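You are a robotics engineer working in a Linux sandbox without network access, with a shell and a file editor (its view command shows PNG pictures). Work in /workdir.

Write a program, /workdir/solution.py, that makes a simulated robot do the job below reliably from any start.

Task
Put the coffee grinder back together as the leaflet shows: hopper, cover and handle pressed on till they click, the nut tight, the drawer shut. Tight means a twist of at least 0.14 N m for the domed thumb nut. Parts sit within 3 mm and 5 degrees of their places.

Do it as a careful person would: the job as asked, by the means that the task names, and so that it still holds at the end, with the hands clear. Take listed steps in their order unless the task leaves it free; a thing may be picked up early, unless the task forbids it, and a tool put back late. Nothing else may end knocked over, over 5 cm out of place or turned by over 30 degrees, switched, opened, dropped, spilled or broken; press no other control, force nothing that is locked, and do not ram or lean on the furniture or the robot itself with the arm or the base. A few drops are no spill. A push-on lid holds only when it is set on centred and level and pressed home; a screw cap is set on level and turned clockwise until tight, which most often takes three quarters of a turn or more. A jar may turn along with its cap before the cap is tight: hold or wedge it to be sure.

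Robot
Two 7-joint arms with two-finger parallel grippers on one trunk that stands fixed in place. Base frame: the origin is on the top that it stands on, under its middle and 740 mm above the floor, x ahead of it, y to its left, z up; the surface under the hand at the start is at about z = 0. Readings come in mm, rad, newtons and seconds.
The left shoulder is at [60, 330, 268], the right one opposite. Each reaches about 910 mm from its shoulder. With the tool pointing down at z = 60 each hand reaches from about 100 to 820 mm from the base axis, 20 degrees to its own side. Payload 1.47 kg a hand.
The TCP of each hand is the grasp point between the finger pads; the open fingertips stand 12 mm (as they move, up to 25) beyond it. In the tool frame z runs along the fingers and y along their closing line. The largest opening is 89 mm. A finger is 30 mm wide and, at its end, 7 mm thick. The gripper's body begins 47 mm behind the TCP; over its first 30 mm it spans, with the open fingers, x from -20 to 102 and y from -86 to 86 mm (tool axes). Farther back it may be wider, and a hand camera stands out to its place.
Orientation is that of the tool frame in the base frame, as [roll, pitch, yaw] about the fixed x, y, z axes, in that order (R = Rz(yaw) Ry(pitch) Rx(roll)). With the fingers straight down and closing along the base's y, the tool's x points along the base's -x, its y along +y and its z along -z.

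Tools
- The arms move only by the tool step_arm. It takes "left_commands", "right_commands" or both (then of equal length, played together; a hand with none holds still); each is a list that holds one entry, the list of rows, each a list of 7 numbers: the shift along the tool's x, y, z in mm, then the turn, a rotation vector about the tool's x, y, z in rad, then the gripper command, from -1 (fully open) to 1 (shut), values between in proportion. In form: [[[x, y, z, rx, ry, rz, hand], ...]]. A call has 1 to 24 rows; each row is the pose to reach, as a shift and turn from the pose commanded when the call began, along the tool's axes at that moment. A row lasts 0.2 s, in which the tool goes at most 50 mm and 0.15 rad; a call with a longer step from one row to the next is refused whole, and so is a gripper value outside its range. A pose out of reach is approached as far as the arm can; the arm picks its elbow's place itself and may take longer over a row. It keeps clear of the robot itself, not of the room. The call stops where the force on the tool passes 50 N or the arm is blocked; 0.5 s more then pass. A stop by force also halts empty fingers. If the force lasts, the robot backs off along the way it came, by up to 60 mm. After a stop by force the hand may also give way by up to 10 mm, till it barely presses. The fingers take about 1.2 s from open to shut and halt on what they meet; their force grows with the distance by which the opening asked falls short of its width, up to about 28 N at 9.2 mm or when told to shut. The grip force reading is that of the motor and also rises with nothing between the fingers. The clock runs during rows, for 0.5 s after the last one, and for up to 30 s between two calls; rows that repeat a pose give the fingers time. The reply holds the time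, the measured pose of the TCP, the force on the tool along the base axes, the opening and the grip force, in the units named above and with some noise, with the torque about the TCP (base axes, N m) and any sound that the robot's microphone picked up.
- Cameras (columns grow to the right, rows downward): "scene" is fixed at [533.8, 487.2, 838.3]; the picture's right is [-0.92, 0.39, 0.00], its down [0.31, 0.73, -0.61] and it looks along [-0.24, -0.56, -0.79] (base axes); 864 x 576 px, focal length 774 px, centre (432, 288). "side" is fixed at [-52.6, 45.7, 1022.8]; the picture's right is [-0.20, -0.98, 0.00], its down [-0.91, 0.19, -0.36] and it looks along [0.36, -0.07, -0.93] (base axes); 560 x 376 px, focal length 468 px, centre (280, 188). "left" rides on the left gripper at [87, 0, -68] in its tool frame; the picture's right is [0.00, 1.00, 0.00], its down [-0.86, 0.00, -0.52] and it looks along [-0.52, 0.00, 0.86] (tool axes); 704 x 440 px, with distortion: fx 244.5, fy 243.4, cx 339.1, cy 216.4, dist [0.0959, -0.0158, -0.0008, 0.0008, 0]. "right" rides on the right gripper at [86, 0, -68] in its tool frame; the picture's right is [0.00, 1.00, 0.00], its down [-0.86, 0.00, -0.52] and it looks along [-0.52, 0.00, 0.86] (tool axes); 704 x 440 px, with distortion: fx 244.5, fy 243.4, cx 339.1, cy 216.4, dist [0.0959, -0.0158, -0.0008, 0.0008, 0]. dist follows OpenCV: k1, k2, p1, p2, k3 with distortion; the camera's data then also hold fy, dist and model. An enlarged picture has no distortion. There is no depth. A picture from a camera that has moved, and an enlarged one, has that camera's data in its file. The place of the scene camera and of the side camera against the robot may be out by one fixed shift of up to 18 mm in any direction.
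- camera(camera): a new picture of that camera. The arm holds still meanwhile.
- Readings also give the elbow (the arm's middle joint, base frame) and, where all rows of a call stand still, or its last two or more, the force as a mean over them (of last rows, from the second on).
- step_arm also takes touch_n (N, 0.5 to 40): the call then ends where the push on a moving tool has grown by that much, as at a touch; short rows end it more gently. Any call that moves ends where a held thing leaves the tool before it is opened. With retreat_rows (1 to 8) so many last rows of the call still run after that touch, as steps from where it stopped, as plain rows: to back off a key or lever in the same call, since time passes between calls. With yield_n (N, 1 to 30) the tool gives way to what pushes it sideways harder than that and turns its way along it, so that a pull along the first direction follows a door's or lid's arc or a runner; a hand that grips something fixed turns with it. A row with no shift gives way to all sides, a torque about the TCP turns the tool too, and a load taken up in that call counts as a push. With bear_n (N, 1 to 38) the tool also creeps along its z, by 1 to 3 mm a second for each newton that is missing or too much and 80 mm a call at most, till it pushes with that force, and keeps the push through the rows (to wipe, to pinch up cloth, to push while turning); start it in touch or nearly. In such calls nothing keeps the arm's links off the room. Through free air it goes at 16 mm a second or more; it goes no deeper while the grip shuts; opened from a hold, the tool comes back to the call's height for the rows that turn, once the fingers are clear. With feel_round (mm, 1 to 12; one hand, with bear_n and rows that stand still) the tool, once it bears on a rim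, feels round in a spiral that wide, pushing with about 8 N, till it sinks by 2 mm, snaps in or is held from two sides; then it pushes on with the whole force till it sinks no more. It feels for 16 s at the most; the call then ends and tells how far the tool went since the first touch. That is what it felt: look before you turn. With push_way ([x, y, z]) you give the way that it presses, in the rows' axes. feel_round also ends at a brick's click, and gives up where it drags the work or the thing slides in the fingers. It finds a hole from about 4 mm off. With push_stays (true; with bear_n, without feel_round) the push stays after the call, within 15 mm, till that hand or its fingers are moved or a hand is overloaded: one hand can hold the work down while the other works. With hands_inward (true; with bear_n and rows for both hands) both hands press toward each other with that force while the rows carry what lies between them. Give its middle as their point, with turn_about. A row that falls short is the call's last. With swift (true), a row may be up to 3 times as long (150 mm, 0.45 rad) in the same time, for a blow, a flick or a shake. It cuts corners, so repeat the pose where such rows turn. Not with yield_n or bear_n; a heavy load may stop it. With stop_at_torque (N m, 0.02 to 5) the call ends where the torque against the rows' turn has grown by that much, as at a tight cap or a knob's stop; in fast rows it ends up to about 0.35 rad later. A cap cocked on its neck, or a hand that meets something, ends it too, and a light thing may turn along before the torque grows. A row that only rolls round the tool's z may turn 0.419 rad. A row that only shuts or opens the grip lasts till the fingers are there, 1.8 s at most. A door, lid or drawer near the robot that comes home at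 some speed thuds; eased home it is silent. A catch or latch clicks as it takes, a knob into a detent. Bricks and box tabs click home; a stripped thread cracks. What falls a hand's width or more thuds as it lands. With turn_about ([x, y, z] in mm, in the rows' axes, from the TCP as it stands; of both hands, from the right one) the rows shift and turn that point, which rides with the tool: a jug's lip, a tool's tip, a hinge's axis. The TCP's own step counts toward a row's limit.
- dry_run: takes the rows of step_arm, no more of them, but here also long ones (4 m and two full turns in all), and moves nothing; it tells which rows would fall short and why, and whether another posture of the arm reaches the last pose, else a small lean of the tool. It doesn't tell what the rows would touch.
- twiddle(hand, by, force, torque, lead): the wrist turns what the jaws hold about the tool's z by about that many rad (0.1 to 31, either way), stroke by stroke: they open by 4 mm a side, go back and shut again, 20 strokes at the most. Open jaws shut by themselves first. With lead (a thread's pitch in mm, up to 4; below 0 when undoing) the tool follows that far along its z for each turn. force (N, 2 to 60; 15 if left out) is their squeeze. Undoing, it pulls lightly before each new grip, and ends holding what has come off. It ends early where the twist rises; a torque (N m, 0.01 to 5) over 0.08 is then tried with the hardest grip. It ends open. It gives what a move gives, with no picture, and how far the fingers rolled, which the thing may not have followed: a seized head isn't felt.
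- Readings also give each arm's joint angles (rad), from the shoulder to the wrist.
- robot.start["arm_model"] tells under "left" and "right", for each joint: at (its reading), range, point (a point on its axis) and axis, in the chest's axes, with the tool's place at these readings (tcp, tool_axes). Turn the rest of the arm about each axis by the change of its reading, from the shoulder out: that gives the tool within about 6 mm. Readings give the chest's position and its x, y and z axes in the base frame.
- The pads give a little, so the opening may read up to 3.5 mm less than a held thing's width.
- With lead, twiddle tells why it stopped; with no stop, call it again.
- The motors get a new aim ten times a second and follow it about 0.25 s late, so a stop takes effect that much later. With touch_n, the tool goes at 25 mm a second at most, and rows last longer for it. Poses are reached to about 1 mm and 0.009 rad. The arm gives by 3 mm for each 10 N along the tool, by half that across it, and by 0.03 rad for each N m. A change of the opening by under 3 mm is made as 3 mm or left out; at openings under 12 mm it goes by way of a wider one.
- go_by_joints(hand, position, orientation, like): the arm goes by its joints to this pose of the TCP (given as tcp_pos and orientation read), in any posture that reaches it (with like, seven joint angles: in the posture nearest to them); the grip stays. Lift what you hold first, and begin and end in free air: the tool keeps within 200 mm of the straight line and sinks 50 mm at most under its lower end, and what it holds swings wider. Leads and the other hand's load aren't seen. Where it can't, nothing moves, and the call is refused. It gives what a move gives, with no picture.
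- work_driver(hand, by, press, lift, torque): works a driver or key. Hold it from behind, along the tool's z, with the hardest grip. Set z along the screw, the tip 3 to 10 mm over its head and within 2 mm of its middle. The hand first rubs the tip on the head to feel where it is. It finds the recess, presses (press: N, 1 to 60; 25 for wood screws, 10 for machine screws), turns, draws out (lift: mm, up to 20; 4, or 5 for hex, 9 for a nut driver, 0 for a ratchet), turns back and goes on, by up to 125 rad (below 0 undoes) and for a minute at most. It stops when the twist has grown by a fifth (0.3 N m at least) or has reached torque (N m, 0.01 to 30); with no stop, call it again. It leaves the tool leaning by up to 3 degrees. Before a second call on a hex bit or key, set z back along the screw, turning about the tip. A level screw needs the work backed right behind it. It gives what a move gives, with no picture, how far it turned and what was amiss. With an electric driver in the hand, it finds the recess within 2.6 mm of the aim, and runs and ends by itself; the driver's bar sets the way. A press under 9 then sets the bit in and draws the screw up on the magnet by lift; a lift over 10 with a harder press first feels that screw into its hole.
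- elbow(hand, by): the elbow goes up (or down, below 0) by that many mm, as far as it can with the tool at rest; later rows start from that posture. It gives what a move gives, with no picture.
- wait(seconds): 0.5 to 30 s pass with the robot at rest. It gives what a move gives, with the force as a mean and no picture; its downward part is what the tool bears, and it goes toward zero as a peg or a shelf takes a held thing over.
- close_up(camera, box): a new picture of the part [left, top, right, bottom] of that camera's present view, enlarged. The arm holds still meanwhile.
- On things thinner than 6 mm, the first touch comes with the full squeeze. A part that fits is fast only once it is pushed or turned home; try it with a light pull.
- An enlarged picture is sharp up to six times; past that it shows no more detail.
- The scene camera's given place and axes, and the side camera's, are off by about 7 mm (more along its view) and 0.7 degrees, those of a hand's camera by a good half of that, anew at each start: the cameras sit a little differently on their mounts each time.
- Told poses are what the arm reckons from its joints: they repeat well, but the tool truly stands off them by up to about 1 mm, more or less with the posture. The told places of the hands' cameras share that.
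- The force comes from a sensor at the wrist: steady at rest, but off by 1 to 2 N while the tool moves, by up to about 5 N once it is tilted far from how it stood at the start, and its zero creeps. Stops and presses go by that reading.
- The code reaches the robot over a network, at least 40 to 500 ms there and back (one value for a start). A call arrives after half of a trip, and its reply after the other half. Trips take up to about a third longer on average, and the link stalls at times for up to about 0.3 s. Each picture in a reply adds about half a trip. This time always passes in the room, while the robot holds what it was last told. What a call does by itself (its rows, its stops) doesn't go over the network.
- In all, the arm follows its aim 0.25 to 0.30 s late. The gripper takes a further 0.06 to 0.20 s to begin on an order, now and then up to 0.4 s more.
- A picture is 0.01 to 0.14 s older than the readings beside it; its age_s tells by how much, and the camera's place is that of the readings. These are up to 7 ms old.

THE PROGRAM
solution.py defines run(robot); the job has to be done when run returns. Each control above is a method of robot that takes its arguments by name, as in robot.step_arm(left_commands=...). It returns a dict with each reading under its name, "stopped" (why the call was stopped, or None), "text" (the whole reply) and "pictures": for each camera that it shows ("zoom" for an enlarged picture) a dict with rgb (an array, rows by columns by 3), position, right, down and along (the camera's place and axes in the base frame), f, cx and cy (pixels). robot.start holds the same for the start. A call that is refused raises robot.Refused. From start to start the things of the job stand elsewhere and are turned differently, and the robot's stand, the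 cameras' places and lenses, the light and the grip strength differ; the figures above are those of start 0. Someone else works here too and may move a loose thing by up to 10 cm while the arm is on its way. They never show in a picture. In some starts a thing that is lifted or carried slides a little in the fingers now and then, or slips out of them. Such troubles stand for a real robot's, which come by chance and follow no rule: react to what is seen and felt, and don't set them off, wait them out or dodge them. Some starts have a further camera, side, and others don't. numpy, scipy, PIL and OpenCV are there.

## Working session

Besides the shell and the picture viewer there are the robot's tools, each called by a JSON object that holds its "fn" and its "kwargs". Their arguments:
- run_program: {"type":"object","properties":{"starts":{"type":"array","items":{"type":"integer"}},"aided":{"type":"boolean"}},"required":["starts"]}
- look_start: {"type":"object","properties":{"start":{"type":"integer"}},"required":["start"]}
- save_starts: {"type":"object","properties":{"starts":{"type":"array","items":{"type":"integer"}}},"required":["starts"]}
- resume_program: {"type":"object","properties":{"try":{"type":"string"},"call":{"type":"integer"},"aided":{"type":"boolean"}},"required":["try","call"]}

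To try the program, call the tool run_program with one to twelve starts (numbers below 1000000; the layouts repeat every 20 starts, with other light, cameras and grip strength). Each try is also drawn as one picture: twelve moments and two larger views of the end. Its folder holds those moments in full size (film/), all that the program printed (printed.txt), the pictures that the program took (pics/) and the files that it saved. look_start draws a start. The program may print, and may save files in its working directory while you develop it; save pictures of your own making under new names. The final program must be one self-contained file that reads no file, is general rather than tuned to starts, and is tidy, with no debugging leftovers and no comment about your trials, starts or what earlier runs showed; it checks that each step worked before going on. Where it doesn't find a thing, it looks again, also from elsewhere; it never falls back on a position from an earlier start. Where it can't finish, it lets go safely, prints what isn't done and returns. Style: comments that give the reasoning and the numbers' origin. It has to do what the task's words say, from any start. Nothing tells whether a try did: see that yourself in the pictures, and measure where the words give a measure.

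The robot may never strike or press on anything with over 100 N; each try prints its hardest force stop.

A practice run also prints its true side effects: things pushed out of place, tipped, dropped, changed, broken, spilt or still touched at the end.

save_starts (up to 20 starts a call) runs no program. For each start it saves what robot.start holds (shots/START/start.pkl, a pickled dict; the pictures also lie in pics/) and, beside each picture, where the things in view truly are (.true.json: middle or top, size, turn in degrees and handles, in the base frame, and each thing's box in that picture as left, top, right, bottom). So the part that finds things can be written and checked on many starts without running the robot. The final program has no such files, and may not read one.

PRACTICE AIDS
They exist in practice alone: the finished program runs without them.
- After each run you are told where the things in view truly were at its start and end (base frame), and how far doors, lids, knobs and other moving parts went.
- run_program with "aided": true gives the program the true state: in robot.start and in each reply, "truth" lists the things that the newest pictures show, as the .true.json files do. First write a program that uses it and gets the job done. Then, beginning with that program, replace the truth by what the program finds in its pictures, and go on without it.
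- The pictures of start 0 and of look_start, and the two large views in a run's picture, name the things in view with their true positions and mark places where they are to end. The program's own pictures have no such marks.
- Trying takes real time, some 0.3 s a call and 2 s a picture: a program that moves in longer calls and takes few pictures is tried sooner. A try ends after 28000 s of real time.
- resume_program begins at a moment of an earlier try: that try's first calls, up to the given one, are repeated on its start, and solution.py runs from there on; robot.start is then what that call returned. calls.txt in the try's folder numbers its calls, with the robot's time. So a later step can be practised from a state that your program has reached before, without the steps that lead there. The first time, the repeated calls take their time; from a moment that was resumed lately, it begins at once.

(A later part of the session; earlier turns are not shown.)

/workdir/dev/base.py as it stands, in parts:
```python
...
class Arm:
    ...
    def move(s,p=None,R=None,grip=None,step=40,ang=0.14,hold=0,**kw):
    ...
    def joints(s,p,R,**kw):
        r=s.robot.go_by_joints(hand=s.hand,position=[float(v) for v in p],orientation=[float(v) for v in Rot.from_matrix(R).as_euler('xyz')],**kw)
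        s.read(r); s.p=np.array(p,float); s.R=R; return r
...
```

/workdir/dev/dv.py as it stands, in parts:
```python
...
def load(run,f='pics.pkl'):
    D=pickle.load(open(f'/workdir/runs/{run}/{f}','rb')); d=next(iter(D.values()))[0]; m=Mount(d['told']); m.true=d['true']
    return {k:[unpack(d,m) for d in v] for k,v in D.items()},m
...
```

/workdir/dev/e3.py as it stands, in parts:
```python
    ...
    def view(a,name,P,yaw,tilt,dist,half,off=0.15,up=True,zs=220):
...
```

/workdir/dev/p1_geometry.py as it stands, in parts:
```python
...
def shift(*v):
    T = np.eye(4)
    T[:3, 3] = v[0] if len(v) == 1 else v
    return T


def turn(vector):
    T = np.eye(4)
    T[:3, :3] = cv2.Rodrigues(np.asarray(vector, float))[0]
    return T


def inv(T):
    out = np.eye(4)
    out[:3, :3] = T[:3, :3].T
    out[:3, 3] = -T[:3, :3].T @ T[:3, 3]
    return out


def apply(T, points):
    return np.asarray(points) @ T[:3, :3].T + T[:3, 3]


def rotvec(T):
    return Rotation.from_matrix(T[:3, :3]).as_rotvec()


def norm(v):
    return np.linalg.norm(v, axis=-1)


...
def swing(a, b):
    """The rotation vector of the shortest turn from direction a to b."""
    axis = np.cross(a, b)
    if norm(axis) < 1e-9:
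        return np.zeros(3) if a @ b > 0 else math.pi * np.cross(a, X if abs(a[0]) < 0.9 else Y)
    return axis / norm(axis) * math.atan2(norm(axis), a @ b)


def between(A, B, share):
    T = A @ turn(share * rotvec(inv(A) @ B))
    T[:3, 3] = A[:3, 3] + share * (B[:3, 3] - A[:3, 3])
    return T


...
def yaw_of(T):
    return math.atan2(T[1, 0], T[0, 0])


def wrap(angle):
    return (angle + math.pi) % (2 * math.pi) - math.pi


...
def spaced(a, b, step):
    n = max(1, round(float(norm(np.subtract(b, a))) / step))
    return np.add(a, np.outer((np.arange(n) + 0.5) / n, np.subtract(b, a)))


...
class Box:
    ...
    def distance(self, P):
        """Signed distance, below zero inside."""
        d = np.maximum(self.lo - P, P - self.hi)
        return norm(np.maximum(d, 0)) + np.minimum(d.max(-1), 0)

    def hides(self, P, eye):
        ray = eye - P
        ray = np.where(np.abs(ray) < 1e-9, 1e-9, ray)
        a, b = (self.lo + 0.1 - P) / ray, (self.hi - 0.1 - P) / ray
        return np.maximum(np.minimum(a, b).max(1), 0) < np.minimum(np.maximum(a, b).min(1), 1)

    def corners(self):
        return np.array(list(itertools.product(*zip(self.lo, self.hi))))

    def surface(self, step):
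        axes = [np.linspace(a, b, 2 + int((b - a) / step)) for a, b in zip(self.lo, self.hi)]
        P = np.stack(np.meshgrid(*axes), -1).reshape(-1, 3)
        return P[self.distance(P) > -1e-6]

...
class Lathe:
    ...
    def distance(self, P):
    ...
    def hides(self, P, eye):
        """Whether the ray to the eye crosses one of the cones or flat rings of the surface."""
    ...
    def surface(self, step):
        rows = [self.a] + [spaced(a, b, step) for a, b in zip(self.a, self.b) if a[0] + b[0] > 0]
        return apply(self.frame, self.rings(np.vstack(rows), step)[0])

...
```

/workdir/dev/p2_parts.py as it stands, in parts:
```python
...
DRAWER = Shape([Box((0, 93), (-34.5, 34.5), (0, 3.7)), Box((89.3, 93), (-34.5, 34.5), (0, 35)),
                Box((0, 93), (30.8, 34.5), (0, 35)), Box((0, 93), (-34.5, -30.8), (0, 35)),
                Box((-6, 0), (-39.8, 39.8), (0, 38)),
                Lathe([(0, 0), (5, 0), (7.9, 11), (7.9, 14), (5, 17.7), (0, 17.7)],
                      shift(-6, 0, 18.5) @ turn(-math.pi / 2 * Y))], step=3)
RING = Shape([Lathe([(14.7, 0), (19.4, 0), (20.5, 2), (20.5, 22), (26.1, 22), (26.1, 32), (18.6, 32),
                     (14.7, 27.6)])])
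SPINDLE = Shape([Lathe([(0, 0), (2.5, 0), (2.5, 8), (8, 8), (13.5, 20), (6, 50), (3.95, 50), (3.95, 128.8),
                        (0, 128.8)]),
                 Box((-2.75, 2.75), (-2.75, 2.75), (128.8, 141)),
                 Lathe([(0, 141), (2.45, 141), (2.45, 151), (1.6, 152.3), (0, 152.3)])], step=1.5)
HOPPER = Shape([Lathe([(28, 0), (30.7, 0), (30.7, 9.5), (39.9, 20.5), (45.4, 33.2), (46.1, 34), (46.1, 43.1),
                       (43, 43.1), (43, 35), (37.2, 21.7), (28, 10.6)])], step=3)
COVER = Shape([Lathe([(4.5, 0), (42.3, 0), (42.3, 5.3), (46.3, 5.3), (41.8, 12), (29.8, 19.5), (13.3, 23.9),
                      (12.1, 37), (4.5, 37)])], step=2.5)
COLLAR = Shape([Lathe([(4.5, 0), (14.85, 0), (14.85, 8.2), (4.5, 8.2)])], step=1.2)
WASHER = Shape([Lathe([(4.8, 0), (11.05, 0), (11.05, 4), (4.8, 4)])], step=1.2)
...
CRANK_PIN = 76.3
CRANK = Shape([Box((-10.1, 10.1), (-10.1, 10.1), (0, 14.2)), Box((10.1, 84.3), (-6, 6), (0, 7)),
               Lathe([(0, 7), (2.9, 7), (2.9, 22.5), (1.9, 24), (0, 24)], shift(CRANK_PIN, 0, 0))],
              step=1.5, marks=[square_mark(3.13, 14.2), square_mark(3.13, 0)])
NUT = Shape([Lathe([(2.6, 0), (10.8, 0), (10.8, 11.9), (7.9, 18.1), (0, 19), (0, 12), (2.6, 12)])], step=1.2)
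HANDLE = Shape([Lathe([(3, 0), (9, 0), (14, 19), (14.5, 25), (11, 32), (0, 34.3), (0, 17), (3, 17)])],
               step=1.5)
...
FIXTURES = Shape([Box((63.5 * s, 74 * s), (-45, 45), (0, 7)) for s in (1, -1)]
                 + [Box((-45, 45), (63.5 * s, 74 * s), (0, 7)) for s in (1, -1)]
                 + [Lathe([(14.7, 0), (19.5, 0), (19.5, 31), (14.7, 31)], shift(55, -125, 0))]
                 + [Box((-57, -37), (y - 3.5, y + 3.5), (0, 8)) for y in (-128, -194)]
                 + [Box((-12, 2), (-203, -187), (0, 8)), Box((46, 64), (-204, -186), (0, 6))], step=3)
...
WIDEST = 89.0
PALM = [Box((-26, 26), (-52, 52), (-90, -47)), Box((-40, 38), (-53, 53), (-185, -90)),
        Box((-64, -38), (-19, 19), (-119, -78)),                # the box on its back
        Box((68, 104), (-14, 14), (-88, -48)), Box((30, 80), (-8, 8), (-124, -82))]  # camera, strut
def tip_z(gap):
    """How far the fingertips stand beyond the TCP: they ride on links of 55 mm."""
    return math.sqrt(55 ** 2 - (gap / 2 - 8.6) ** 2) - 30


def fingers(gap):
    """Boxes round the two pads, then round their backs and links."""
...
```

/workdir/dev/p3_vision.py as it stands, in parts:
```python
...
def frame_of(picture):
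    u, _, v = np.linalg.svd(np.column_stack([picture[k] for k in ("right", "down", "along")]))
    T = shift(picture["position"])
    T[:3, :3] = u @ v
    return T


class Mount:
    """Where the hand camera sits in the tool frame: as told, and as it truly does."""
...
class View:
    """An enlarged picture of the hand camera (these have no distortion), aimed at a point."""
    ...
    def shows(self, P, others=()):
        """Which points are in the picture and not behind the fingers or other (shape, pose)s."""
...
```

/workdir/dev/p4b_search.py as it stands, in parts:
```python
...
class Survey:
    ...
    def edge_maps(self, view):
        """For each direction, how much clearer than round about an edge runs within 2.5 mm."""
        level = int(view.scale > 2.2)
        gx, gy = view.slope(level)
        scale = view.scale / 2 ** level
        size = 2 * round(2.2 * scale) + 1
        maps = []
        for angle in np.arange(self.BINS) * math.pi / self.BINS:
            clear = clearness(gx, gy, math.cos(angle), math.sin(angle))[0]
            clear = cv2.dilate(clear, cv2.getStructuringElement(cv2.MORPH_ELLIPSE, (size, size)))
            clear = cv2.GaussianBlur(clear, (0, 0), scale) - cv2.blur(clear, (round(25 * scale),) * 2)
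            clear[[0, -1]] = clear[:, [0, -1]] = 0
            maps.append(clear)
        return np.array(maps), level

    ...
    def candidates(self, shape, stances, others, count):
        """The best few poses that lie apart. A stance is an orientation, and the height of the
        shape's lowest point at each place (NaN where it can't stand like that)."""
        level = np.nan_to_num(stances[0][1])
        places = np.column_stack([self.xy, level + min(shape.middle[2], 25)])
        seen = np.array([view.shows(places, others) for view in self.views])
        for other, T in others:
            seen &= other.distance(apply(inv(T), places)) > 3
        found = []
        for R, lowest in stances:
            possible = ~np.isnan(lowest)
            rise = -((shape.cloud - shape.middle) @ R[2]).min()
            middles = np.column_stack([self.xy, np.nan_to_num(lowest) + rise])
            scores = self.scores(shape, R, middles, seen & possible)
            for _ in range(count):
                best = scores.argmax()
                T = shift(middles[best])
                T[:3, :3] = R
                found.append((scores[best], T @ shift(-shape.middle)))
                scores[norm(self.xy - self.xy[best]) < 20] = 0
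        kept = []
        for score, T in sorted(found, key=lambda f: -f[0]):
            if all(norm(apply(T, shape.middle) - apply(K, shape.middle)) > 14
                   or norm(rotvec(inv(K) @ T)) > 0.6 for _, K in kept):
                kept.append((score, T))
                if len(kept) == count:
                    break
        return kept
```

```bash
cd /workdir; python3 - <<'E'
import json,glob,numpy as np
N={'grounds drawer':'drawer','burr ring':'ring','knurled collar':'collar','fibre washer':'washer','grinder crank':'crank','bean hopper':'hopper','hopper cover':'cover','domed thumb nut':'nut','crank handle':'handle'}
al=[]
for i in range(20):
    seen={}
    for f in glob.glob(f'shots/{i}/pics/*.true.json'):
        for t in json.load(open(f))['things']: seen[t['name']]=t
    h=seen['grinder housing']['centre']; s=f'{i}'
    for n,k in N.items():
        if n in seen and k not in('collar','washer'):
            t=seen[n]; c=t['centre']; al.append((c[0]-h[0],c[1]-h[1])); s+=f" {k[:3]}({c[0]-h[0]:.0f},{c[1]-h[1]:.0f},{c[2]:.0f}"+(f" t{t['tilt']}" if t.get('tilt',0)>3 else '')+')'
    print(s)
al=np.array(al); print(al.min(0),al.max(0))
E
grep -h "heard" runs/02[67]*/printed.txt | head -3 | cut -c1-250; grep -h twiddle runs/031*/printed.txt | cut -c1-300; grep -rh "left the tool" runs/0*/printed.txt | head -3 | cut -c1-300
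```

```text
0 dra(-78,-274,19) rin(66,142,26) cra(10,-269,18 t7) hop(-203,10,32) cov(-102,278,20) nut(-18,-142,20) han(87,220,27)
1 dra(-162,-212,29) rin(-140,288,16) cra(-20,-228,24 t13) hop(-168,-23,32) cov(-77,170,29) nut(62,-284,10) han(-195,112,27)
2 dra(-187,-185,29) rin(-159,0,26) cra(15,-252,9 t90) hop(102,251,27 t10) cov(-77,170,29) nut(0,-125,20) han(-158,91,27)
3 dra(-179,-141,29) rin(-94,220,26) cra(-27,-153,27 t13) hop(-187,129,32) cov(-144,12,29) nut(6,-284,10) han(-60,285,17)
4 dra(-189,8,29) rin(-172,196,26) cra(33,-283,12) hop(98,252,27 t10) cov(-77,170,29) nut(-42,-89,20) han(-7,247,17)
5 dra(-191,-28,29) rin(-113,265,16) cra(-47,-190,30) hop(66,143,32) cov(-140,136,29) nut(9,-278,10) han(4,272,17)
6 dra(-114,-214,29) rin(-197,177,26) cra(27,-259,12) hop(55,131,32) cov(-77,170,29) nut(0,-125,20) han(-134,268,17)
7 dra(-177,-233,29) rin(-141,7,26) cra(-31,-216,24 t42) hop(96,235,27 t12) cov(-123,167,29) nut(82,-254,10) han(-172,284,17)
8 dra(-211,-186,28 t10) rin(-124,68,26) cra(-35,-292,12) hop(90,169,32) cov(-119,293,19) nut(-19,-109,20) han(-179,-48,27)
9 dra(-158,-247,28 t8) rin(-198,257,16) cra(-58,-135,22) hop(-33,272,22) cov(-187,-39,29) nut(-18,-289,10) han(-218,45,17)
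10 dra(-141,-253,27 t8) rin(-203,-16,26) cra(-26,-94,22) hop(102,168,30 t19) cov(-146,102,29) nut(19,-248,10) han(-93,280,17)
11 dra(-147,-125,29) rin(-234,94,23 t75) cra(-47,-155,30) hop(-146,292,22) cov(87,202,27 t13) nut(58,-284,10) han(63,93,27)
12 dra(-187,-8,29) rin(-184,147,26) cra(-45,-229,22) hop(37,259,27 t11) cov(-77,170,29) nut(-7,-105,20) han(-159,233,27)
13 dra(-170,-173,29) rin(-121,294,16) cra(-47,-155,30) hop(43,223,32) cov(-189,57,29) nut(0,-125,20) han(-184,265,17)
14 dra(-155,-115,29) rin(-187,220,26) cra(-47,-155,30) hop(75,266,26 t10) cov(-126,109,29) nut(-32,-275,10) han(-139,0,27)
15 dra(-167,-191,29) rin(-122,44,26) cra(-30,-148,26 t5) hop(44,229,32) cov(-77,170,29) nut(57,-257,10) han(-142,258,17)
16 dra(-194,-122,29) rin(-217,31,22 t23) cra(-47,-155,30) hop(53,218,32) cov(-191,278,20) nut(-17,-261,10) han(-110,1,27)
17 dra(-168,-39,29) rin(-48,281,16) cra(-27,-216,22) hop(99,231,27 t12) cov(-53,127,29) nut(67,-259,10) han(-138,289,17)
18 dra(-177,-198,29) rin(-127,87,26) cra(-26,-256,18 t11) hop(-5,151,32) cov(-146,-28,29) nut(55,-274,10) han(-6,250,17)
19 dra(-128,-187,29) rin(-115,132,26) cra(-14,-223,22) hop(86,175,32) cov(-74,249,26 t11) nut(54,-277,10) han(-185,-22,27)
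[-234. -292.] [102. 294.]
  push t 329.6 [ 370.5 -103.3  199.7] F [-1.6  1.2 17.1] M [-0.05  0.05  0.01] gap 24.1 heard: snap
  push t 274.5 [372.8 -96.8 163.1] F [-2.5  4.1 23.9] M [0.01 0.39 0.12] gap 82.0 heard: snap
  twiddle t 637.7 [ 370.  -103.6  237.8] F [ 0.  -0.4 -0.6] M [0.06 0.   0.02] gap 32.8 fingers rolled: 12.008 | strokes: 5
  twiddle t 687.3 [ 370.  -104.   238.4] F [ 0.1 -0.7 -0.3] M [0.13 0.01 0.02] gap 32.8 fingers rolled: 12.008 | strokes: 5
  twiddle t 736.1 [ 370.9 -104.5  238.6] F [ 0.  -1.  -0.9] M [ 0.17 -0.01  0.02] gap 32.8 fingers rolled: 12.008 | strokes: 5
  twiddle t 785.8 [ 369.7 -105.1  239. ] F [ 0.  -0.6 -1.1] M [ 0.11 -0.01  0.03] gap 32.8 fingers rolled: 12.008 | strokes: 6
<run_path>.Trouble: stopped in row 2 (left hand): the held thing left the tool; the commanded pose is now the measured one
  bear 36 t 272.5 [ 384.9 -128.9  142.1] F [-0.5  0.3  0.5] M [-0.02 -0.09  0.01] gap 72.0 stopped in row 1 (left hand): the held thing left the tool; the commanded pose is now the measured one
  bear 20 t 277.9 [ 365.4 -108.3  166.8] F [-0.9  1.5  1.8] M [-0.11 -0.12  0.  ] gap 81.2 heard: snap | stopped in row 8 (left hand): the held thing left the tool; the commanded pose is now the measured one
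```

```bash
cd /workdir; mkdir -p dev/old; cp dev/p*.py dev/dtail.py dev/old/; rm dev/p5_job.py; cat > dev/p4_motion.py <<'E'

# ============================================================================
# The arm, the room that it moves in, and its motions
# ============================================================================

DOWN = np.diag([-1.0, 1.0, -1.0, 1.0])  # fingers straight down, closing along y
BOARD_TOP = 10.0
LINK_RADIUS = 68
PALM_CLOUD = np.vstack([b.surface(14) for b in PALM])


class Trouble(Exception):
    """A step did not go as planned."""


class Chain:
    """One arm's kinematics, from the arm model in the start's readings."""

    def __init__(self, start, side):
        model = start["arm_model"][side]
        chest = shift(start["chest position"])
        chest[:3, :3] = np.array(start["chest axes"]).T
        self.at, self.range = np.array(model["at"]), np.array(model["range"])
        self.points = apply(chest, model["point"])
        self.axes = np.array(model["axis"]) @ chest[:3, :3].T
        self.axes /= norm(self.axes)[:, None]
        tool = shift(model["tcp"])
        tool[:3, :3] = Rotation.from_matrix(np.array(model["tool_axes"]).T).as_matrix()
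        self.tool = chest @ tool
        self.mirror = 1 if side == "right" else -1

    def forward(self, q):
        """The tool's pose, and a point on and the direction of each joint's axis."""
        R, p = np.eye(3), np.zeros(3)
        points, axes = np.empty((7, 3)), np.empty((7, 3))
        for i, angle in enumerate(q - self.at):
            points[i], axes[i] = R @ self.points[i] + p, R @ self.axes[i]
            R = R @ cv2.Rodrigues(self.axes[i] * angle)[0]
            p = points[i] - R @ self.points[i]
        T = shift(p)
        T[:3, :3] = R
        return T @ self.tool, points, axes

    def solve(self, T, seed=None):
        """Joint angles with the elbow up, as the arm itself holds it, or None. Poses near a
        stretched arm, a straight wrist or the end of the last joint's range count as out of reach."""
        reach = T[:3, 3] - 247 * T[:3, 2] - self.points[1]
        if norm(reach) > 730:
            return None
        if seed is None:
            seed = np.array([self.mirror * math.atan2(reach[1], reach[0]), 0.3, 0.15, 1.6, 0, 1.3, 0])
            seed[6] = self.mirror * yaw_of(inv(self.forward(seed)[0]) @ T)
        q = np.array(seed, float)
        for _ in range(30):
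            now, points, axes = self.forward(q)
            error = np.r_[T[:3, 3] - now[:3, 3], 200 * rotvec(T @ inv(now)), 100 * (0.15 - q[2])]
            if norm(error) < 0.5:
                q[6] = wrap(q[6])
                ok = 0.6 < q[3] < 3.08 and 0.2 < q[5] < 2.75 and abs(q[6]) < 2.85 and abs(q[4]) < 2.1
                return q if ok else None
            J = np.vstack([np.cross(axes, now[:3, 3] - points).T, 200 * axes.T, 100 * np.eye(7)[2]])
            step = np.linalg.solve(J.T @ J + 30 * np.eye(7), J.T @ error)
            q += step * min(1, 0.5 / np.abs(step).max())
        return None

    def links(self, q):
        """Centres of balls of LINK_RADIUS that hold the upper arm (the first three), the elbow,
        the forearm and the wrist (the last three)."""
        T, points, axes = self.forward(q)
        bend = points[6] - 97 * T[:3, 2]
        return np.vstack([points[1] + np.outer((0.35, 0.6, 0.85), points[2] - points[1]),
                          points[3] + 25 * axes[3], points[3] - 25 * axes[3],
                          spaced(points[3], points[4], 45), points[4], bend, (bend + points[6]) / 2])


def joint_line(a, b, step):
    """Joint angles from a to b, so close that no joint moves the hand by more than step mm."""
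    n = math.ceil(max(np.abs(b - a) * [700, 700, 400, 500, 250, 250, 110]) / step + 1e-6)
    return [a + (b - a) * (i + 1) / n for i in range(n)]


def hand_points(tool, gap):
    return apply(tool, np.vstack([PALM_CLOUD] + [b.corners() for b in fingers(gap)]))


class Room:
    """What is known to be where. The furniture is given from the housing, which is wedged on
    its work board; all sizes are measured in the pictures and rounded outward."""

    BOARD = Box((-205, 95), (-235, 235), (-10, 0))
    FURNITURE = [Box((-262, 400), (-425, -380), (-800, 960)),  # the bench's side wall
                 Box((285, 400), (-425, 650), (-10, 960)),     # its back wall
                 Box((-355, 400), (-425, 650), (945, 1050)),   # its roof
                 Box((-45, 200), (330, 560), (-10, 115)),      # laundry on its left end
                 Box((-350, -70), (-450, -410), (420, 715)),   # the towel behind the side wall
                 Box((-675, 0), (-440, -410), (690, 1500)),    # the towel's rail and its hanger
                 Box((-1500, -850), (-1500, 650), (0, 1500)),  # the rest of the yard is left alone
                 Box((-1500, 400), (-1500, -820), (0, 1500))]
    LEAFLET_FOOT, LEAFLET_SLOPE = 108.0, 0.70                  # x of its foot, and dx/dz
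    # The robot's own camera post and feet, in the base frame.
    POST = [Box((-150, 100), (-45, 45), (0, 130)), Box((-150, 55), (-35, 35), (0, 900))]
    FEET = [Box((-10, 130), (260, 400), (0, 330)), Box((-10, 130), (-400, -260), (0, 330))]

    def __init__(self):
        self.bench = None  # the housing's place, without its slight turn
        self.things = {}   # name: (shape, pose)

    def ground(self, P):
        """The height of the board or of the bench's top under each point."""
        q = P[..., :2] - self.bench[:2, 3]
        on = np.all((q > self.BOARD.lo[:2]) & (q < self.BOARD.hi[:2]), -1)
        return self.bench[2, 3] - np.where(on, 0, BOARD_TOP)

    def to_furniture(self, P, clear_of_feet=slice(None)):
        distances = [box.distance(P) for box in self.POST] + [box.distance(P[clear_of_feet]) for box in self.FEET]
        if self.bench is None:
            # Till the bench's place is known, the hand keeps to the space in front of the robot.
            distances += [620 - P[:, 0], 330 + P[:, 1]]
        else:
            q = apply(inv(self.bench), P)
            distances += [box.distance(q) for box in self.FURNITURE]
            leaflet = self.LEAFLET_FOOT + self.LEAFLET_SLOPE * (q[:, 2] + BOARD_TOP) - q[:, 0]
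            distances.append(np.max([leaflet / math.hypot(1, self.LEAFLET_SLOPE), q[:, 1] - 190, -385 - q[:, 1]], 0))
        return min(d.min() for d in distances)

    def to_ground(self, P):
        if self.bench is None:
            return P[:, 2].min() - 150
        q = apply(inv(self.bench), P)
        return min(self.BOARD.distance(q).min(), q[:, 2].min() + BOARD_TOP)

    def others(self, *names):
        return [thing for name, thing in self.things.items() if name not in names]


class Obstacles:
    """The room with some things and the other arm in it, ready for many questions of distance."""

    def __init__(self, room, things, other_hand=None):
        self.room = room
        far = np.array([[0, 0, -1e4]])
        clouds = [far] + [apply(T, shape.cloud) for shape, T in things]
        self.other_arm = far
        if other_hand:
            self.other_arm = other_hand.chain.links(other_hand.q)
            clouds.append(apply(other_hand.T, np.vstack([b.surface(8) for b in PALM + fingers(other_hand.gap)])))
        self.cloud = np.vstack(clouds)
        self.tree = cKDTree(self.cloud)

    def to_solids(self, P):
        """The distance of some points from the furniture and from the other arm."""
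        return min(self.room.to_furniture(P), norm(P[:, None] - self.other_arm).min() - LINK_RADIUS)

    def to_things(self, tool, boxes):
        """The distance (up to 30) from boxes in the tool frame to the things."""
        P = apply(inv(tool), self.cloud)
        P = P[np.all((P > (-94, -120, -215)) & (P < (134, 120, 55)), 1)]
        least = 30
        for box in boxes:
            near = P[np.all((P > box.lo - least) & (P < box.hi + least), 1)]
            if len(near):
                least = min(least, box.distance(near).min())
        return least

    def to_hand(self, tool, gap):
        return min(self.to_things(tool, fingers(gap) + PALM), self.to_solids(hand_points(tool, gap)[::2]))

    def to_load(self, P):
        return min(self.tree.query(P, distance_upper_bound=50)[0].min(), self.to_solids(P[::4]), 50)

    def to_links(self, centres):
        return min(self.tree.query(centres, distance_upper_bound=120)[0].min(),
                   self.room.to_furniture(centres, slice(3, None)),
                   norm(centres[:, None] - self.other_arm).min() - LINK_RADIUS) - LINK_RADIUS


class Hand:
    """One hand. Rows are reckoned from the measured pose, so that errors don't add up."""

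    def __init__(self, robot, side, room):
        self.robot, self.side, self.room = robot, side, room
        self.chain = Chain(robot.start, side)
        self.other = None
        self.asked_gap = WIDEST
        self.load = None  # the shape that it holds, and its pose in the tool frame
        self.sounds = []
        self.read(robot.start)
        self.mount = Mount(inv(self.T) @ frame_of(robot.start["pictures"][side]))

    def obstacles(self, *skip):
        return Obstacles(self.room, self.room.others(*skip), self.other)

    # ---- Motions along given lines

    def read(self, reply):
        self.T = shift(reply[self.side + "_tcp_pos"])
        self.T[:3, :3] = Rotation.from_euler("xyz", reply[self.side + "_orientation"]).as_matrix()
        self.q = np.array(reply[self.side + "_joint angles"])
        self.gap = reply[self.side + "_finger_gap"]
        self.force = np.array(reply[self.side + "_ft_force"])
        if reply.get("heard"):
            self.sounds.append(str(reply["heard"]))
        return reply

    def stopped(self, reply):
        """Takes in a reply, and tells why the move was stopped. A part that is lost is trouble."""
        why = self.read(reply)["stopped"]
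        if why and "left the tool" in why and self.load:
            self.load = None
            raise Trouble("it slipped out of the fingers")
        return why

    def play(self, poses, touch=None):
        """Runs through the poses. With touch (N), tells whether such a push ended the move."""
        grip = float(np.clip(1 - 2 * self.asked_gap / WIDEST, -1, 1))
        base = self.T
        for i in range(0, len(poses), 24):
            steps = [inv(base) @ T for T in poses[i:i + 24]]
            rows = [[*map(float, T[:3, 3]), *map(float, rotvec(T)), grip] for T in steps]
            why = self.stopped(self.robot.step_arm(**{self.side + "_commands": [rows]},
                                                   **{"touch_n": touch} if touch else {}))
            base = base @ steps[-1]
            if why and "left the tool" in why:
                return self.line(poses[-1], 10, touch=touch)
            if why and not touch:
                raise Trouble(why)
            if why:
                return True
        return False

    def line(self, T, step=30.0, rest=1, touch=None):
        n = math.ceil(max(norm(T[:3, 3] - self.T[:3, 3]) / step, norm(rotvec(inv(self.T) @ T)) / 0.12, 1))
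        return self.play([between(self.T, T, (i + 1) / n) for i in range(n)] + [T] * rest, touch)

    def settle(self, T, step=10.0):
        """The arm stops up to 1 mm off its aim; small further moves take that out."""
        for _ in range(4):
            if norm(self.T[:3, 3] - T[:3, 3]) < 0.25 and norm(rotvec(inv(self.T) @ T)) < 0.004:
                break
            self.line(T, step)

    def set_gap(self, gap):
        self.asked_gap = float(np.clip(gap, 0, WIDEST))
        self.play([self.T])
        self.play([self.T] * 2)

    def resting_force(self):
        self.stopped(self.robot.wait(seconds=0.5))
        return self.force

    # ---- Motions through free air

    def clearance(self, obstacles, q):
        """How far the arm and its load are from things and furniture, and from the ground."""
        T = self.chain.forward(q)[0]
        near = min(obstacles.to_hand(T, self.gap), obstacles.to_links(self.chain.links(q)))
        low = self.room.to_ground(hand_points(T, self.gap))
        if self.load:
            points = apply(T @ self.load[1], self.load[0].cloud[::3])
            near, low = min(near, obstacles.to_load(points)), min(low, self.room.to_ground(points))
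        return np.array([near, low])

    def strain(self, tool, gap, obstacles, least=1.5):
        """A cost for bent joints and lack of room at a pose; infinite if it can't be taken."""
        q = self.chain.solve(tool)
        if q is None or self.room.to_ground(hand_points(tool, gap)) < 0.3:
            return math.inf
        room = min(obstacles.to_hand(tool, gap), obstacles.to_links(self.chain.links(q)))
        return 0.15 * abs(q[6]) + abs(q[4]) + 6 / (room + 1) if room > least else math.inf

    @staticmethod
    def needed(q, margin, ends):
        """Near the ends of a way, the arm needs only as much room as the ends have."""
        return np.min([margin] + [room - 1.5 + 30 * np.abs(q - end).max() for end, room in ends], 0)

    def route(self, goal, obstacles):
        """Joint angles along a way to the goal that keeps clear of everything: straight in joint
        space if that will do, else over higher places at its ends or nearer the shoulder."""
        start = self.chain.solve(self.T, self.q)
        if start is None or np.abs(start - self.q).max() > 0.7:
            return None

        def above(q):
            T = self.chain.forward(q)[0]
            inward = (self.chain.points[1] - T[:3, 3]) * [1, 1, 0]
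            yield q
            for up, back in ((50, 0), (110, 0), (60, 60), (180, 0), (130, 70), (250, 0),
                             (220, 110), (120, 170), (230, 230)):
                via = self.chain.solve(shift(up * Z + back * inward / norm(inward)) @ T, q)
                if via is not None and abs(via[6] - q[6]) < 2:
                    yield via

        known = {}

        def clear(a, b, margin):
            key = a.tobytes(), b.tobytes(), margin
            if key not in known:
                steps = joint_line(a, b, 16)
                known[key] = all(np.all(self.clearance(obstacles, q) >= self.needed(q, margin, ends))
                                 for q in steps[2::4] + steps[::4] + steps[1::2])
            return known[key]

        ends = [(q, self.clearance(obstacles, q)) for q in (start, goal)]
        ways = [(start, a, b, goal) for a, b in itertools.product(above(start), above(goal))]
        ways.sort(key=lambda way: sum(len(joint_line(a, b, 5)) for a, b in zip(way, way[1:])))
        # Loose parts may be moved unseen, so ways that pass above all of them come first.
        for margin in ((22, 65), (10, 30)):
            for way in ways:
                legs = [(a, b) for a, b in zip(way, way[1:]) if a is not b]
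                if all(clear(a, b, margin) for a, b in legs):
                    return [q for a, b in legs for q in joint_line(a, b, 450)]
        return None

    def random_route(self, goal, obstacles):
        """A way found by growing random trees from both ends till they meet, then cut short.
        The wrist and the hand also keep clear of their own upper arm."""
        rng = np.random.default_rng(0)
        weight = np.array([5, 5, 3, 4, 2, 2, 0.7])

        def room(q):
            T, links = self.chain.forward(q)[0], self.chain.links(q)
            wrist = np.vstack([links[-3:], apply(T, [-30 * Z, -110 * Z])])
            return np.r_[self.clearance(obstacles, q), links[:, 2].min() - LINK_RADIUS,
                         norm(wrist[:, None] - links[:4]).min() - 2 * LINK_RADIUS]

        def advance(a, b):
            for q in joint_line(a, b, 22):
                if np.any(room(q) < self.needed(q, (20, 65, 80, 20), ends)):
                    return a, False
                a = q
            return b, True

        def grow(tree, aim, most):
            nearest = int(norm((np.array([q for q, _ in tree]) - aim) * weight).argmin())
            a = tree[nearest][0]
            q, there = advance(a, a + (aim - a) * min(1, most / (norm((aim - a) * weight) + 1e-9)))
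            if q is not a:
                tree.append((q, nearest))
            return there

        def branch(tree):
            i = len(tree) - 1
            while i is not None:
                q, i = tree[i]
                yield q

        ends = [(q, room(q)) for q in (self.q, goal)]
        trees = [[(q, None)] for q, _ in ends]
        low, high = self.chain.range.T + [[0.12], [-0.12]]
        for attempt in range(2000):
            one, other = trees[::1 if attempt % 2 else -1]
            aim = self.q + rng.random() * (goal - self.q) + 0.8 * rng.standard_normal(7)
            grow(one, np.clip(aim, low, high), 3)
            if grow(other, one[-1][0], math.inf):
                way = list(branch(trees[0]))[::-1] + list(branch(trees[1]))[1:]
                for _ in range(60):
                    i, j = sorted(rng.integers(len(way), size=2))
                    if j > i + 1 and advance(way[i], way[j])[1]:
                        del way[i + 1:j]
                return [q for a, b in zip(way, way[1:]) for q in joint_line(a, b, 300)]
        return None

    def swing_to(self, q):
        """One leg by the joints. Where the robot refuses that, rows follow the same way."""
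        T = self.chain.forward(q)[0]
        angles = Rotation.from_matrix(T[:3, :3]).as_euler("xyz")
        try:
            why = self.stopped(self.robot.go_by_joints(
                hand=self.side, position=T[:3, 3].tolist(), orientation=angles.tolist(), like=q.tolist()))
            if why:
                raise Trouble(why)
        except self.robot.Refused:
            poses = [self.T]
            for via in joint_line(self.q, q, 25):
                pose = self.chain.forward(via)[0]
                n = math.ceil(max(norm(pose[:3, 3] - poses[-1][:3, 3]) / 45,
                                  norm(rotvec(inv(pose) @ poses[-1])) / 0.14, 1))
                poses += [between(poses[-1], pose, (i + 1) / n) for i in range(n)]
            self.play(poses[1:] + [poses[-1]])

    def travel(self, T):
        """Goes to a pose through free air."""
        goal, obstacles = self.chain.solve(T), self.obstacles()
        way = goal is not None and (self.route(goal, obstacles) or self.random_route(goal, obstacles))
        if not way:
            raise Trouble("there is no free way for the arm")
        for q in way:
            self.swing_to(q)
        if 2 < norm(self.T[:3, 3] - T[:3, 3]) < 40:
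            self.line(T)
        if norm(self.T[:3, 3] - T[:3, 3]) > 6:
            raise Trouble("the arm fell short")

    # ---- The hand's camera

    def look(self, point, half):
        """An enlarged picture of what lies within half mm of a point."""
        lens = self.robot.start["pictures"][self.side]
        p = apply(inv(self.T @ self.mount.true), point)
        p[2] = max(p[2], 30)
        size = np.array(lens["rgb"].shape[1::-1])
        # Past six times an enlarged picture gains no detail.
        box = size / 2 * np.clip(half * lens["f"] * norm(p) / p[2] ** 2 / (size[1] / 2), 1 / 6, 1)
        centre = np.clip(p[:2] / p[2] * lens["f"] + (lens["cx"], lens["cy"]), box, size - box)
        reply = self.robot.close_up(camera=self.side, box=[int(v) for v in (*centre - box, *centre + box)])
        return View(reply["pictures"]["zoom"], self.mount, self.gap, point)

    def look_round(self, point, half, distance, count, steep=0.0, hidden_by=()):
        """Pictures of a point from several sides, with the point above the fingers in each. They
        are taken from at least this steeply above (sine), and past the things that could hide it."""
        options, obstacles = [], self.obstacles()
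        targets = point + np.vstack([np.zeros(3), 0.25 * half * circle(6)])
        for yaw, (lean, off), far in itertools.product(
                np.arange(12) * math.pi / 6, ((0.5, 0.08), (0.25, 0.08), (0, 0.08), (0, 0.35), (-0.25, 0.08),
                                              (-0.25, 0.35), (-0.5, 0.35)), (1, 1.4)):
            T = turn(yaw * Z) @ DOWN @ turn(lean * Y)
            camera = T @ self.mount.true
            back = camera[:3, :3] @ (math.sin(off) * Y - math.cos(off) * Z)
            eye = point + far * distance * back
            T[:3, 3] = eye - camera[:3, 3]
            q = self.chain.solve(T) if back[2] > steep else None
            if q is not None:
                hidden = np.any([np.zeros(len(targets))] + [shape.hides(apply(inv(P), targets), apply(inv(P), eye))
                                                            for shape, P in hidden_by], 0)
                options.append((10 * hidden.mean() + 6 * (far - 1), T, q, back))
        views, ways = [], []

        def cost(option):
            own, _, q, back = option
            alike = max([0] + [back @ way - 0.65 for way in ways])
            return own + 20 * alike + 0.5 * norm((q - self.q) * [2, 2, 0, 2, 1, 1, 0.6])

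        while options and len(views) < count:
            options.sort(key=cost)
            _, T, q, back = options.pop(0)
            if np.all(self.clearance(obstacles, q) > (16, 50)):
                self.travel(T)
                views.append(self.look(point, half))
                ways.append(back)
        return views
E
cat > dev/p5_parts.py <<'E'


# ============================================================================
# How the parts can be gripped, how they can lie, and where they belong
# ============================================================================

class Pinch:
    """Where the pads can close on a part: the middle of the contact, the closing line, the width
    there, and how far below the middle (above it, if negative) the pads may reach."""

    def __init__(self, point, closing, width, past, cost=0.0, leans=np.arange(-15, 16) * 0.2):
        self.point, self.closing = np.array(point, float), np.array(closing, float)
        self.width, self.past, self.cost, self.leans = width, past, cost, leans

    def axes(self, lean):
        """The tool's orientation in the part's frame, leaning about the closing line."""
        T, along = np.eye(4), -Z if abs(self.closing[2]) < 0.5 else X
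        T[:3, :3] = np.column_stack([np.cross(self.closing, along), self.closing, along])
        return T @ turn(lean * Y)


class Grip:
    """The tool's pose in a part's frame when it is shut on a pinch. The contact lies as far
    inside the pads (30 mm wide) as the ground and the part allow."""

    ACROSS, FROM_TIP = (a.ravel() for a in np.meshgrid(np.arange(-14, 14.5, 0.5), np.arange(0.5, 13.1, 0.25)))

    def __init__(self, pinch, lean, down, height):
        T = pinch.axes(lean)
        inside = np.minimum(self.FROM_TIP, (15 - np.abs(self.ACROSS)) / 1.5) - 0.01 * np.abs(self.ACROSS)
        for way, most in ((down, height - 0.7), (-Z * np.sign(pinch.past), abs(pinch.past))):
            x, _, z = way @ T[:3, :3]
            if z > 0.3:
                inside = np.where(15 * abs(x) - self.ACROSS * x + self.FROM_TIP * z <= most, inside, 0)
        best = inside.argmax()
        self.pose = shift(pinch.point) @ T @ shift(-self.ACROSS[best], 0, self.FROM_TIP[best] - tip_z(pinch.width))
        self.width, self.gap = pinch.width, min(pinch.width + 16, WIDEST)
        self.lean = math.acos(np.clip(-T[2, 2], -1, 1))
        slant = math.acos(np.clip(down @ T[:3, 2], -1, 1))
        self.cost = pinch.cost + 2 * slant + 2 * self.lean + 2 / max(inside[best], 1e-6)


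def round_pinches(height, width, past, cost=0.0):
    return [Pinch(height * Z, way, width, past, cost) for way in circle(24) @ turn(math.pi / 24 * Z)[:3, :3]]


def flat_pinches(point, way, width, past, cost=0.0):
    return [Pinch(point, s * way, width, past, cost) for s in (1, -1)]


def tipped(*degrees):
    return [(math.sin(math.radians(d)), 0, -math.cos(math.radians(d))) for d in degrees]


class Part:
    """rests: the directions in its own frame that can point down as it lies (from its outline and
    centre of mass), the handiest first. home: its place from the housing, as the leaflet shows."""

    def __init__(self, shape, pinches, rests, home, round=True):
        self.shape, self.pinches, self.home, self.round = shape, pinches, home, round
        self.rests = [np.array(down) / norm(down) for down in rests]


CRANK_WAY = turn(-math.pi / 2 * Z)  # the leaflet shows the crank on the drawer's right
SPINDLE_TIP = 152.3

# In the order of size, in which they are searched for.
PARTS = {
    # The hopper is too wide for the jaws; a pad's corner fits the inside of its rim.
    "hopper": Part(HOPPER, [Pinch(44.5 * way + 39 * Z, s * way, 3.1, 4.4, 0, (0.5, -0.5, 0.8, -0.8))
                            for way in circle(24) for s in (1, -1)] + round_pinches(4.75, 61.4, -4, 4),
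                   tipped(0, 65, 180), shift(0, 0, 95)),
    "cover": Part(COVER, round_pinches(31, 25, 5) + round_pinches(2.6, 84.6, -2, 6),
                  tipped(0, 140, 180), shift(0, 0, 131)),
    "drawer": Part(DRAWER, flat_pinches((20, 0, 22), Y, 69, 13) + flat_pinches((40, 0, 22), Y, 69, 13, 2)
                   + flat_pinches((20, 0, 17.5), Z, 35, 50, 4),
                   [-Z, X, (0.06, 1, 0), (0.06, -1, 0), (0.03, 0, 1)], shift(-52, 0, 10), round=False),
    "spindle": Part(SPINDLE, round_pinches(116, 7.9, 12) + round_pinches(70, 7.9, 12, 3),
                    tipped(94), shift(0, 0, 53) @ CRANK_WAY),
    "ring": Part(RING, round_pinches(27, 52.2, 2.5) + round_pinches(27, 52.2, 15, 3),
                 tipped(0, 74, 180), shift(0, 0, 73)),
    "crank": Part(CRANK, flat_pinches((0, 0, 7), Y, 20.2, 5) + flat_pinches((0, 0, 10.8), X, 20.2, 3, 2)
                  + flat_pinches((30, 0, 3.5), Y, 12, 2.8, 1.5) + flat_pinches((CRANK_PIN, 0, 15.5), X, 5.8, 7, 5)
                  + [Pinch((CRANK_PIN, 0, 15.5), way, 5.8, 7, 6) for way in circle(12) if abs(way[0]) > 0.5],
                  [-Z, (0.06, 1, 0), (0.06, -1, 0), (-0.12, 0, 1)], shift(0, 0, 180.2) @ CRANK_WAY, round=False),
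    "collar": Part(COLLAR, round_pinches(4.1, 29.7, 3.1), tipped(0, 90), shift(0, 0, 168)),
    "handle": Part(HANDLE, round_pinches(23, 29, 10), tipped(0, 76, 116, 168),
                   CRANK_WAY @ shift(CRANK_PIN, 0, 187.2)),
    "washer": Part(WASHER, round_pinches(2, 22.1, 1.3), tipped(0), shift(0, 0, 176.2)),
    "nut": Part(NUT, round_pinches(6, 21.6, 4), tipped(0, 90, 115, 174), shift(0, 0, 194.4)),
}
E
python3 - <<'E'
s=open('/workdir/dev/p4b_search.py').read()
s=s.replace("level = int(view.scale > 2.2)","level = int(np.clip(math.log2(view.scale / 1.1), 0, 3))")
s=s.replace('''        level = np.nan_to_num(stances[0][1])
        places = np.column_stack([self.xy, level + min(shape.middle[2], 25)])
''','''        places = np.column_stack([self.xy, np.full(len(self.xy), BOARD_TOP + min(shape.middle[2], 25))])
''')
s=s.rstrip()+'''

    def stances(self, room, part, thorough):
        """The ways in which a part may stand: on the ground, on the fixtures or astride the board's
        edge; if thorough, also tipped over or propped up by anything."""
        shape, beyond = part.shape, self.xy - room.bench[:2, 3]
        beyond = np.column_stack([beyond - room.BOARD.hi[:2], room.BOARD.lo[:2] - beyond])
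        at_edge = (beyond.max(1) > -12) & (beyond.max(1) < 0.6 * shape.radius)
        ground = room.ground(self.xy)
        fixtures = cKDTree(apply(room.bench, FIXTURES.cloud)[:, :2]).query(self.xy)[0] < 0.5 * shape.radius + 3
        for down in part.rests if thorough else part.rests[:1]:
            turns = 1 if part.round and abs(down[2]) > 0.99 else int(np.clip(shape.radius, 16, 44))
            for yaw in np.arange(turns) * 2 * math.pi / turns:
                R = (turn(yaw * Z) @ turn(swing(down, -Z)))[:3, :3]
                yield R, ground
                if shape.radius < 50:
                    yield R, np.where(fixtures, ground + 7.5, np.nan)
                if down[2] > -0.99:
                    continue
                for side, way in enumerate((X, Y, -X, -Y)):
                    for tilt in (0.2, 0.35) if part.round else (0.17,):
                        yield (turn(tilt * np.cross(Z, way))[:3, :3] @ R,
                               np.where(at_edge & (beyond.argmax(1) == side), ground.min(), np.nan))
                if thorough:
                    for tilt in 0.35 * circle(8) if part.round else (0.7 * X, -0.7 * X, 0.22 * Y, -0.22 * Y):
                        yield R @ turn(tilt)[:3, :3], ground
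'''
open('/workdir/dev/p4b_search.py','w').write(s)
E
```

```text
(no output)
```

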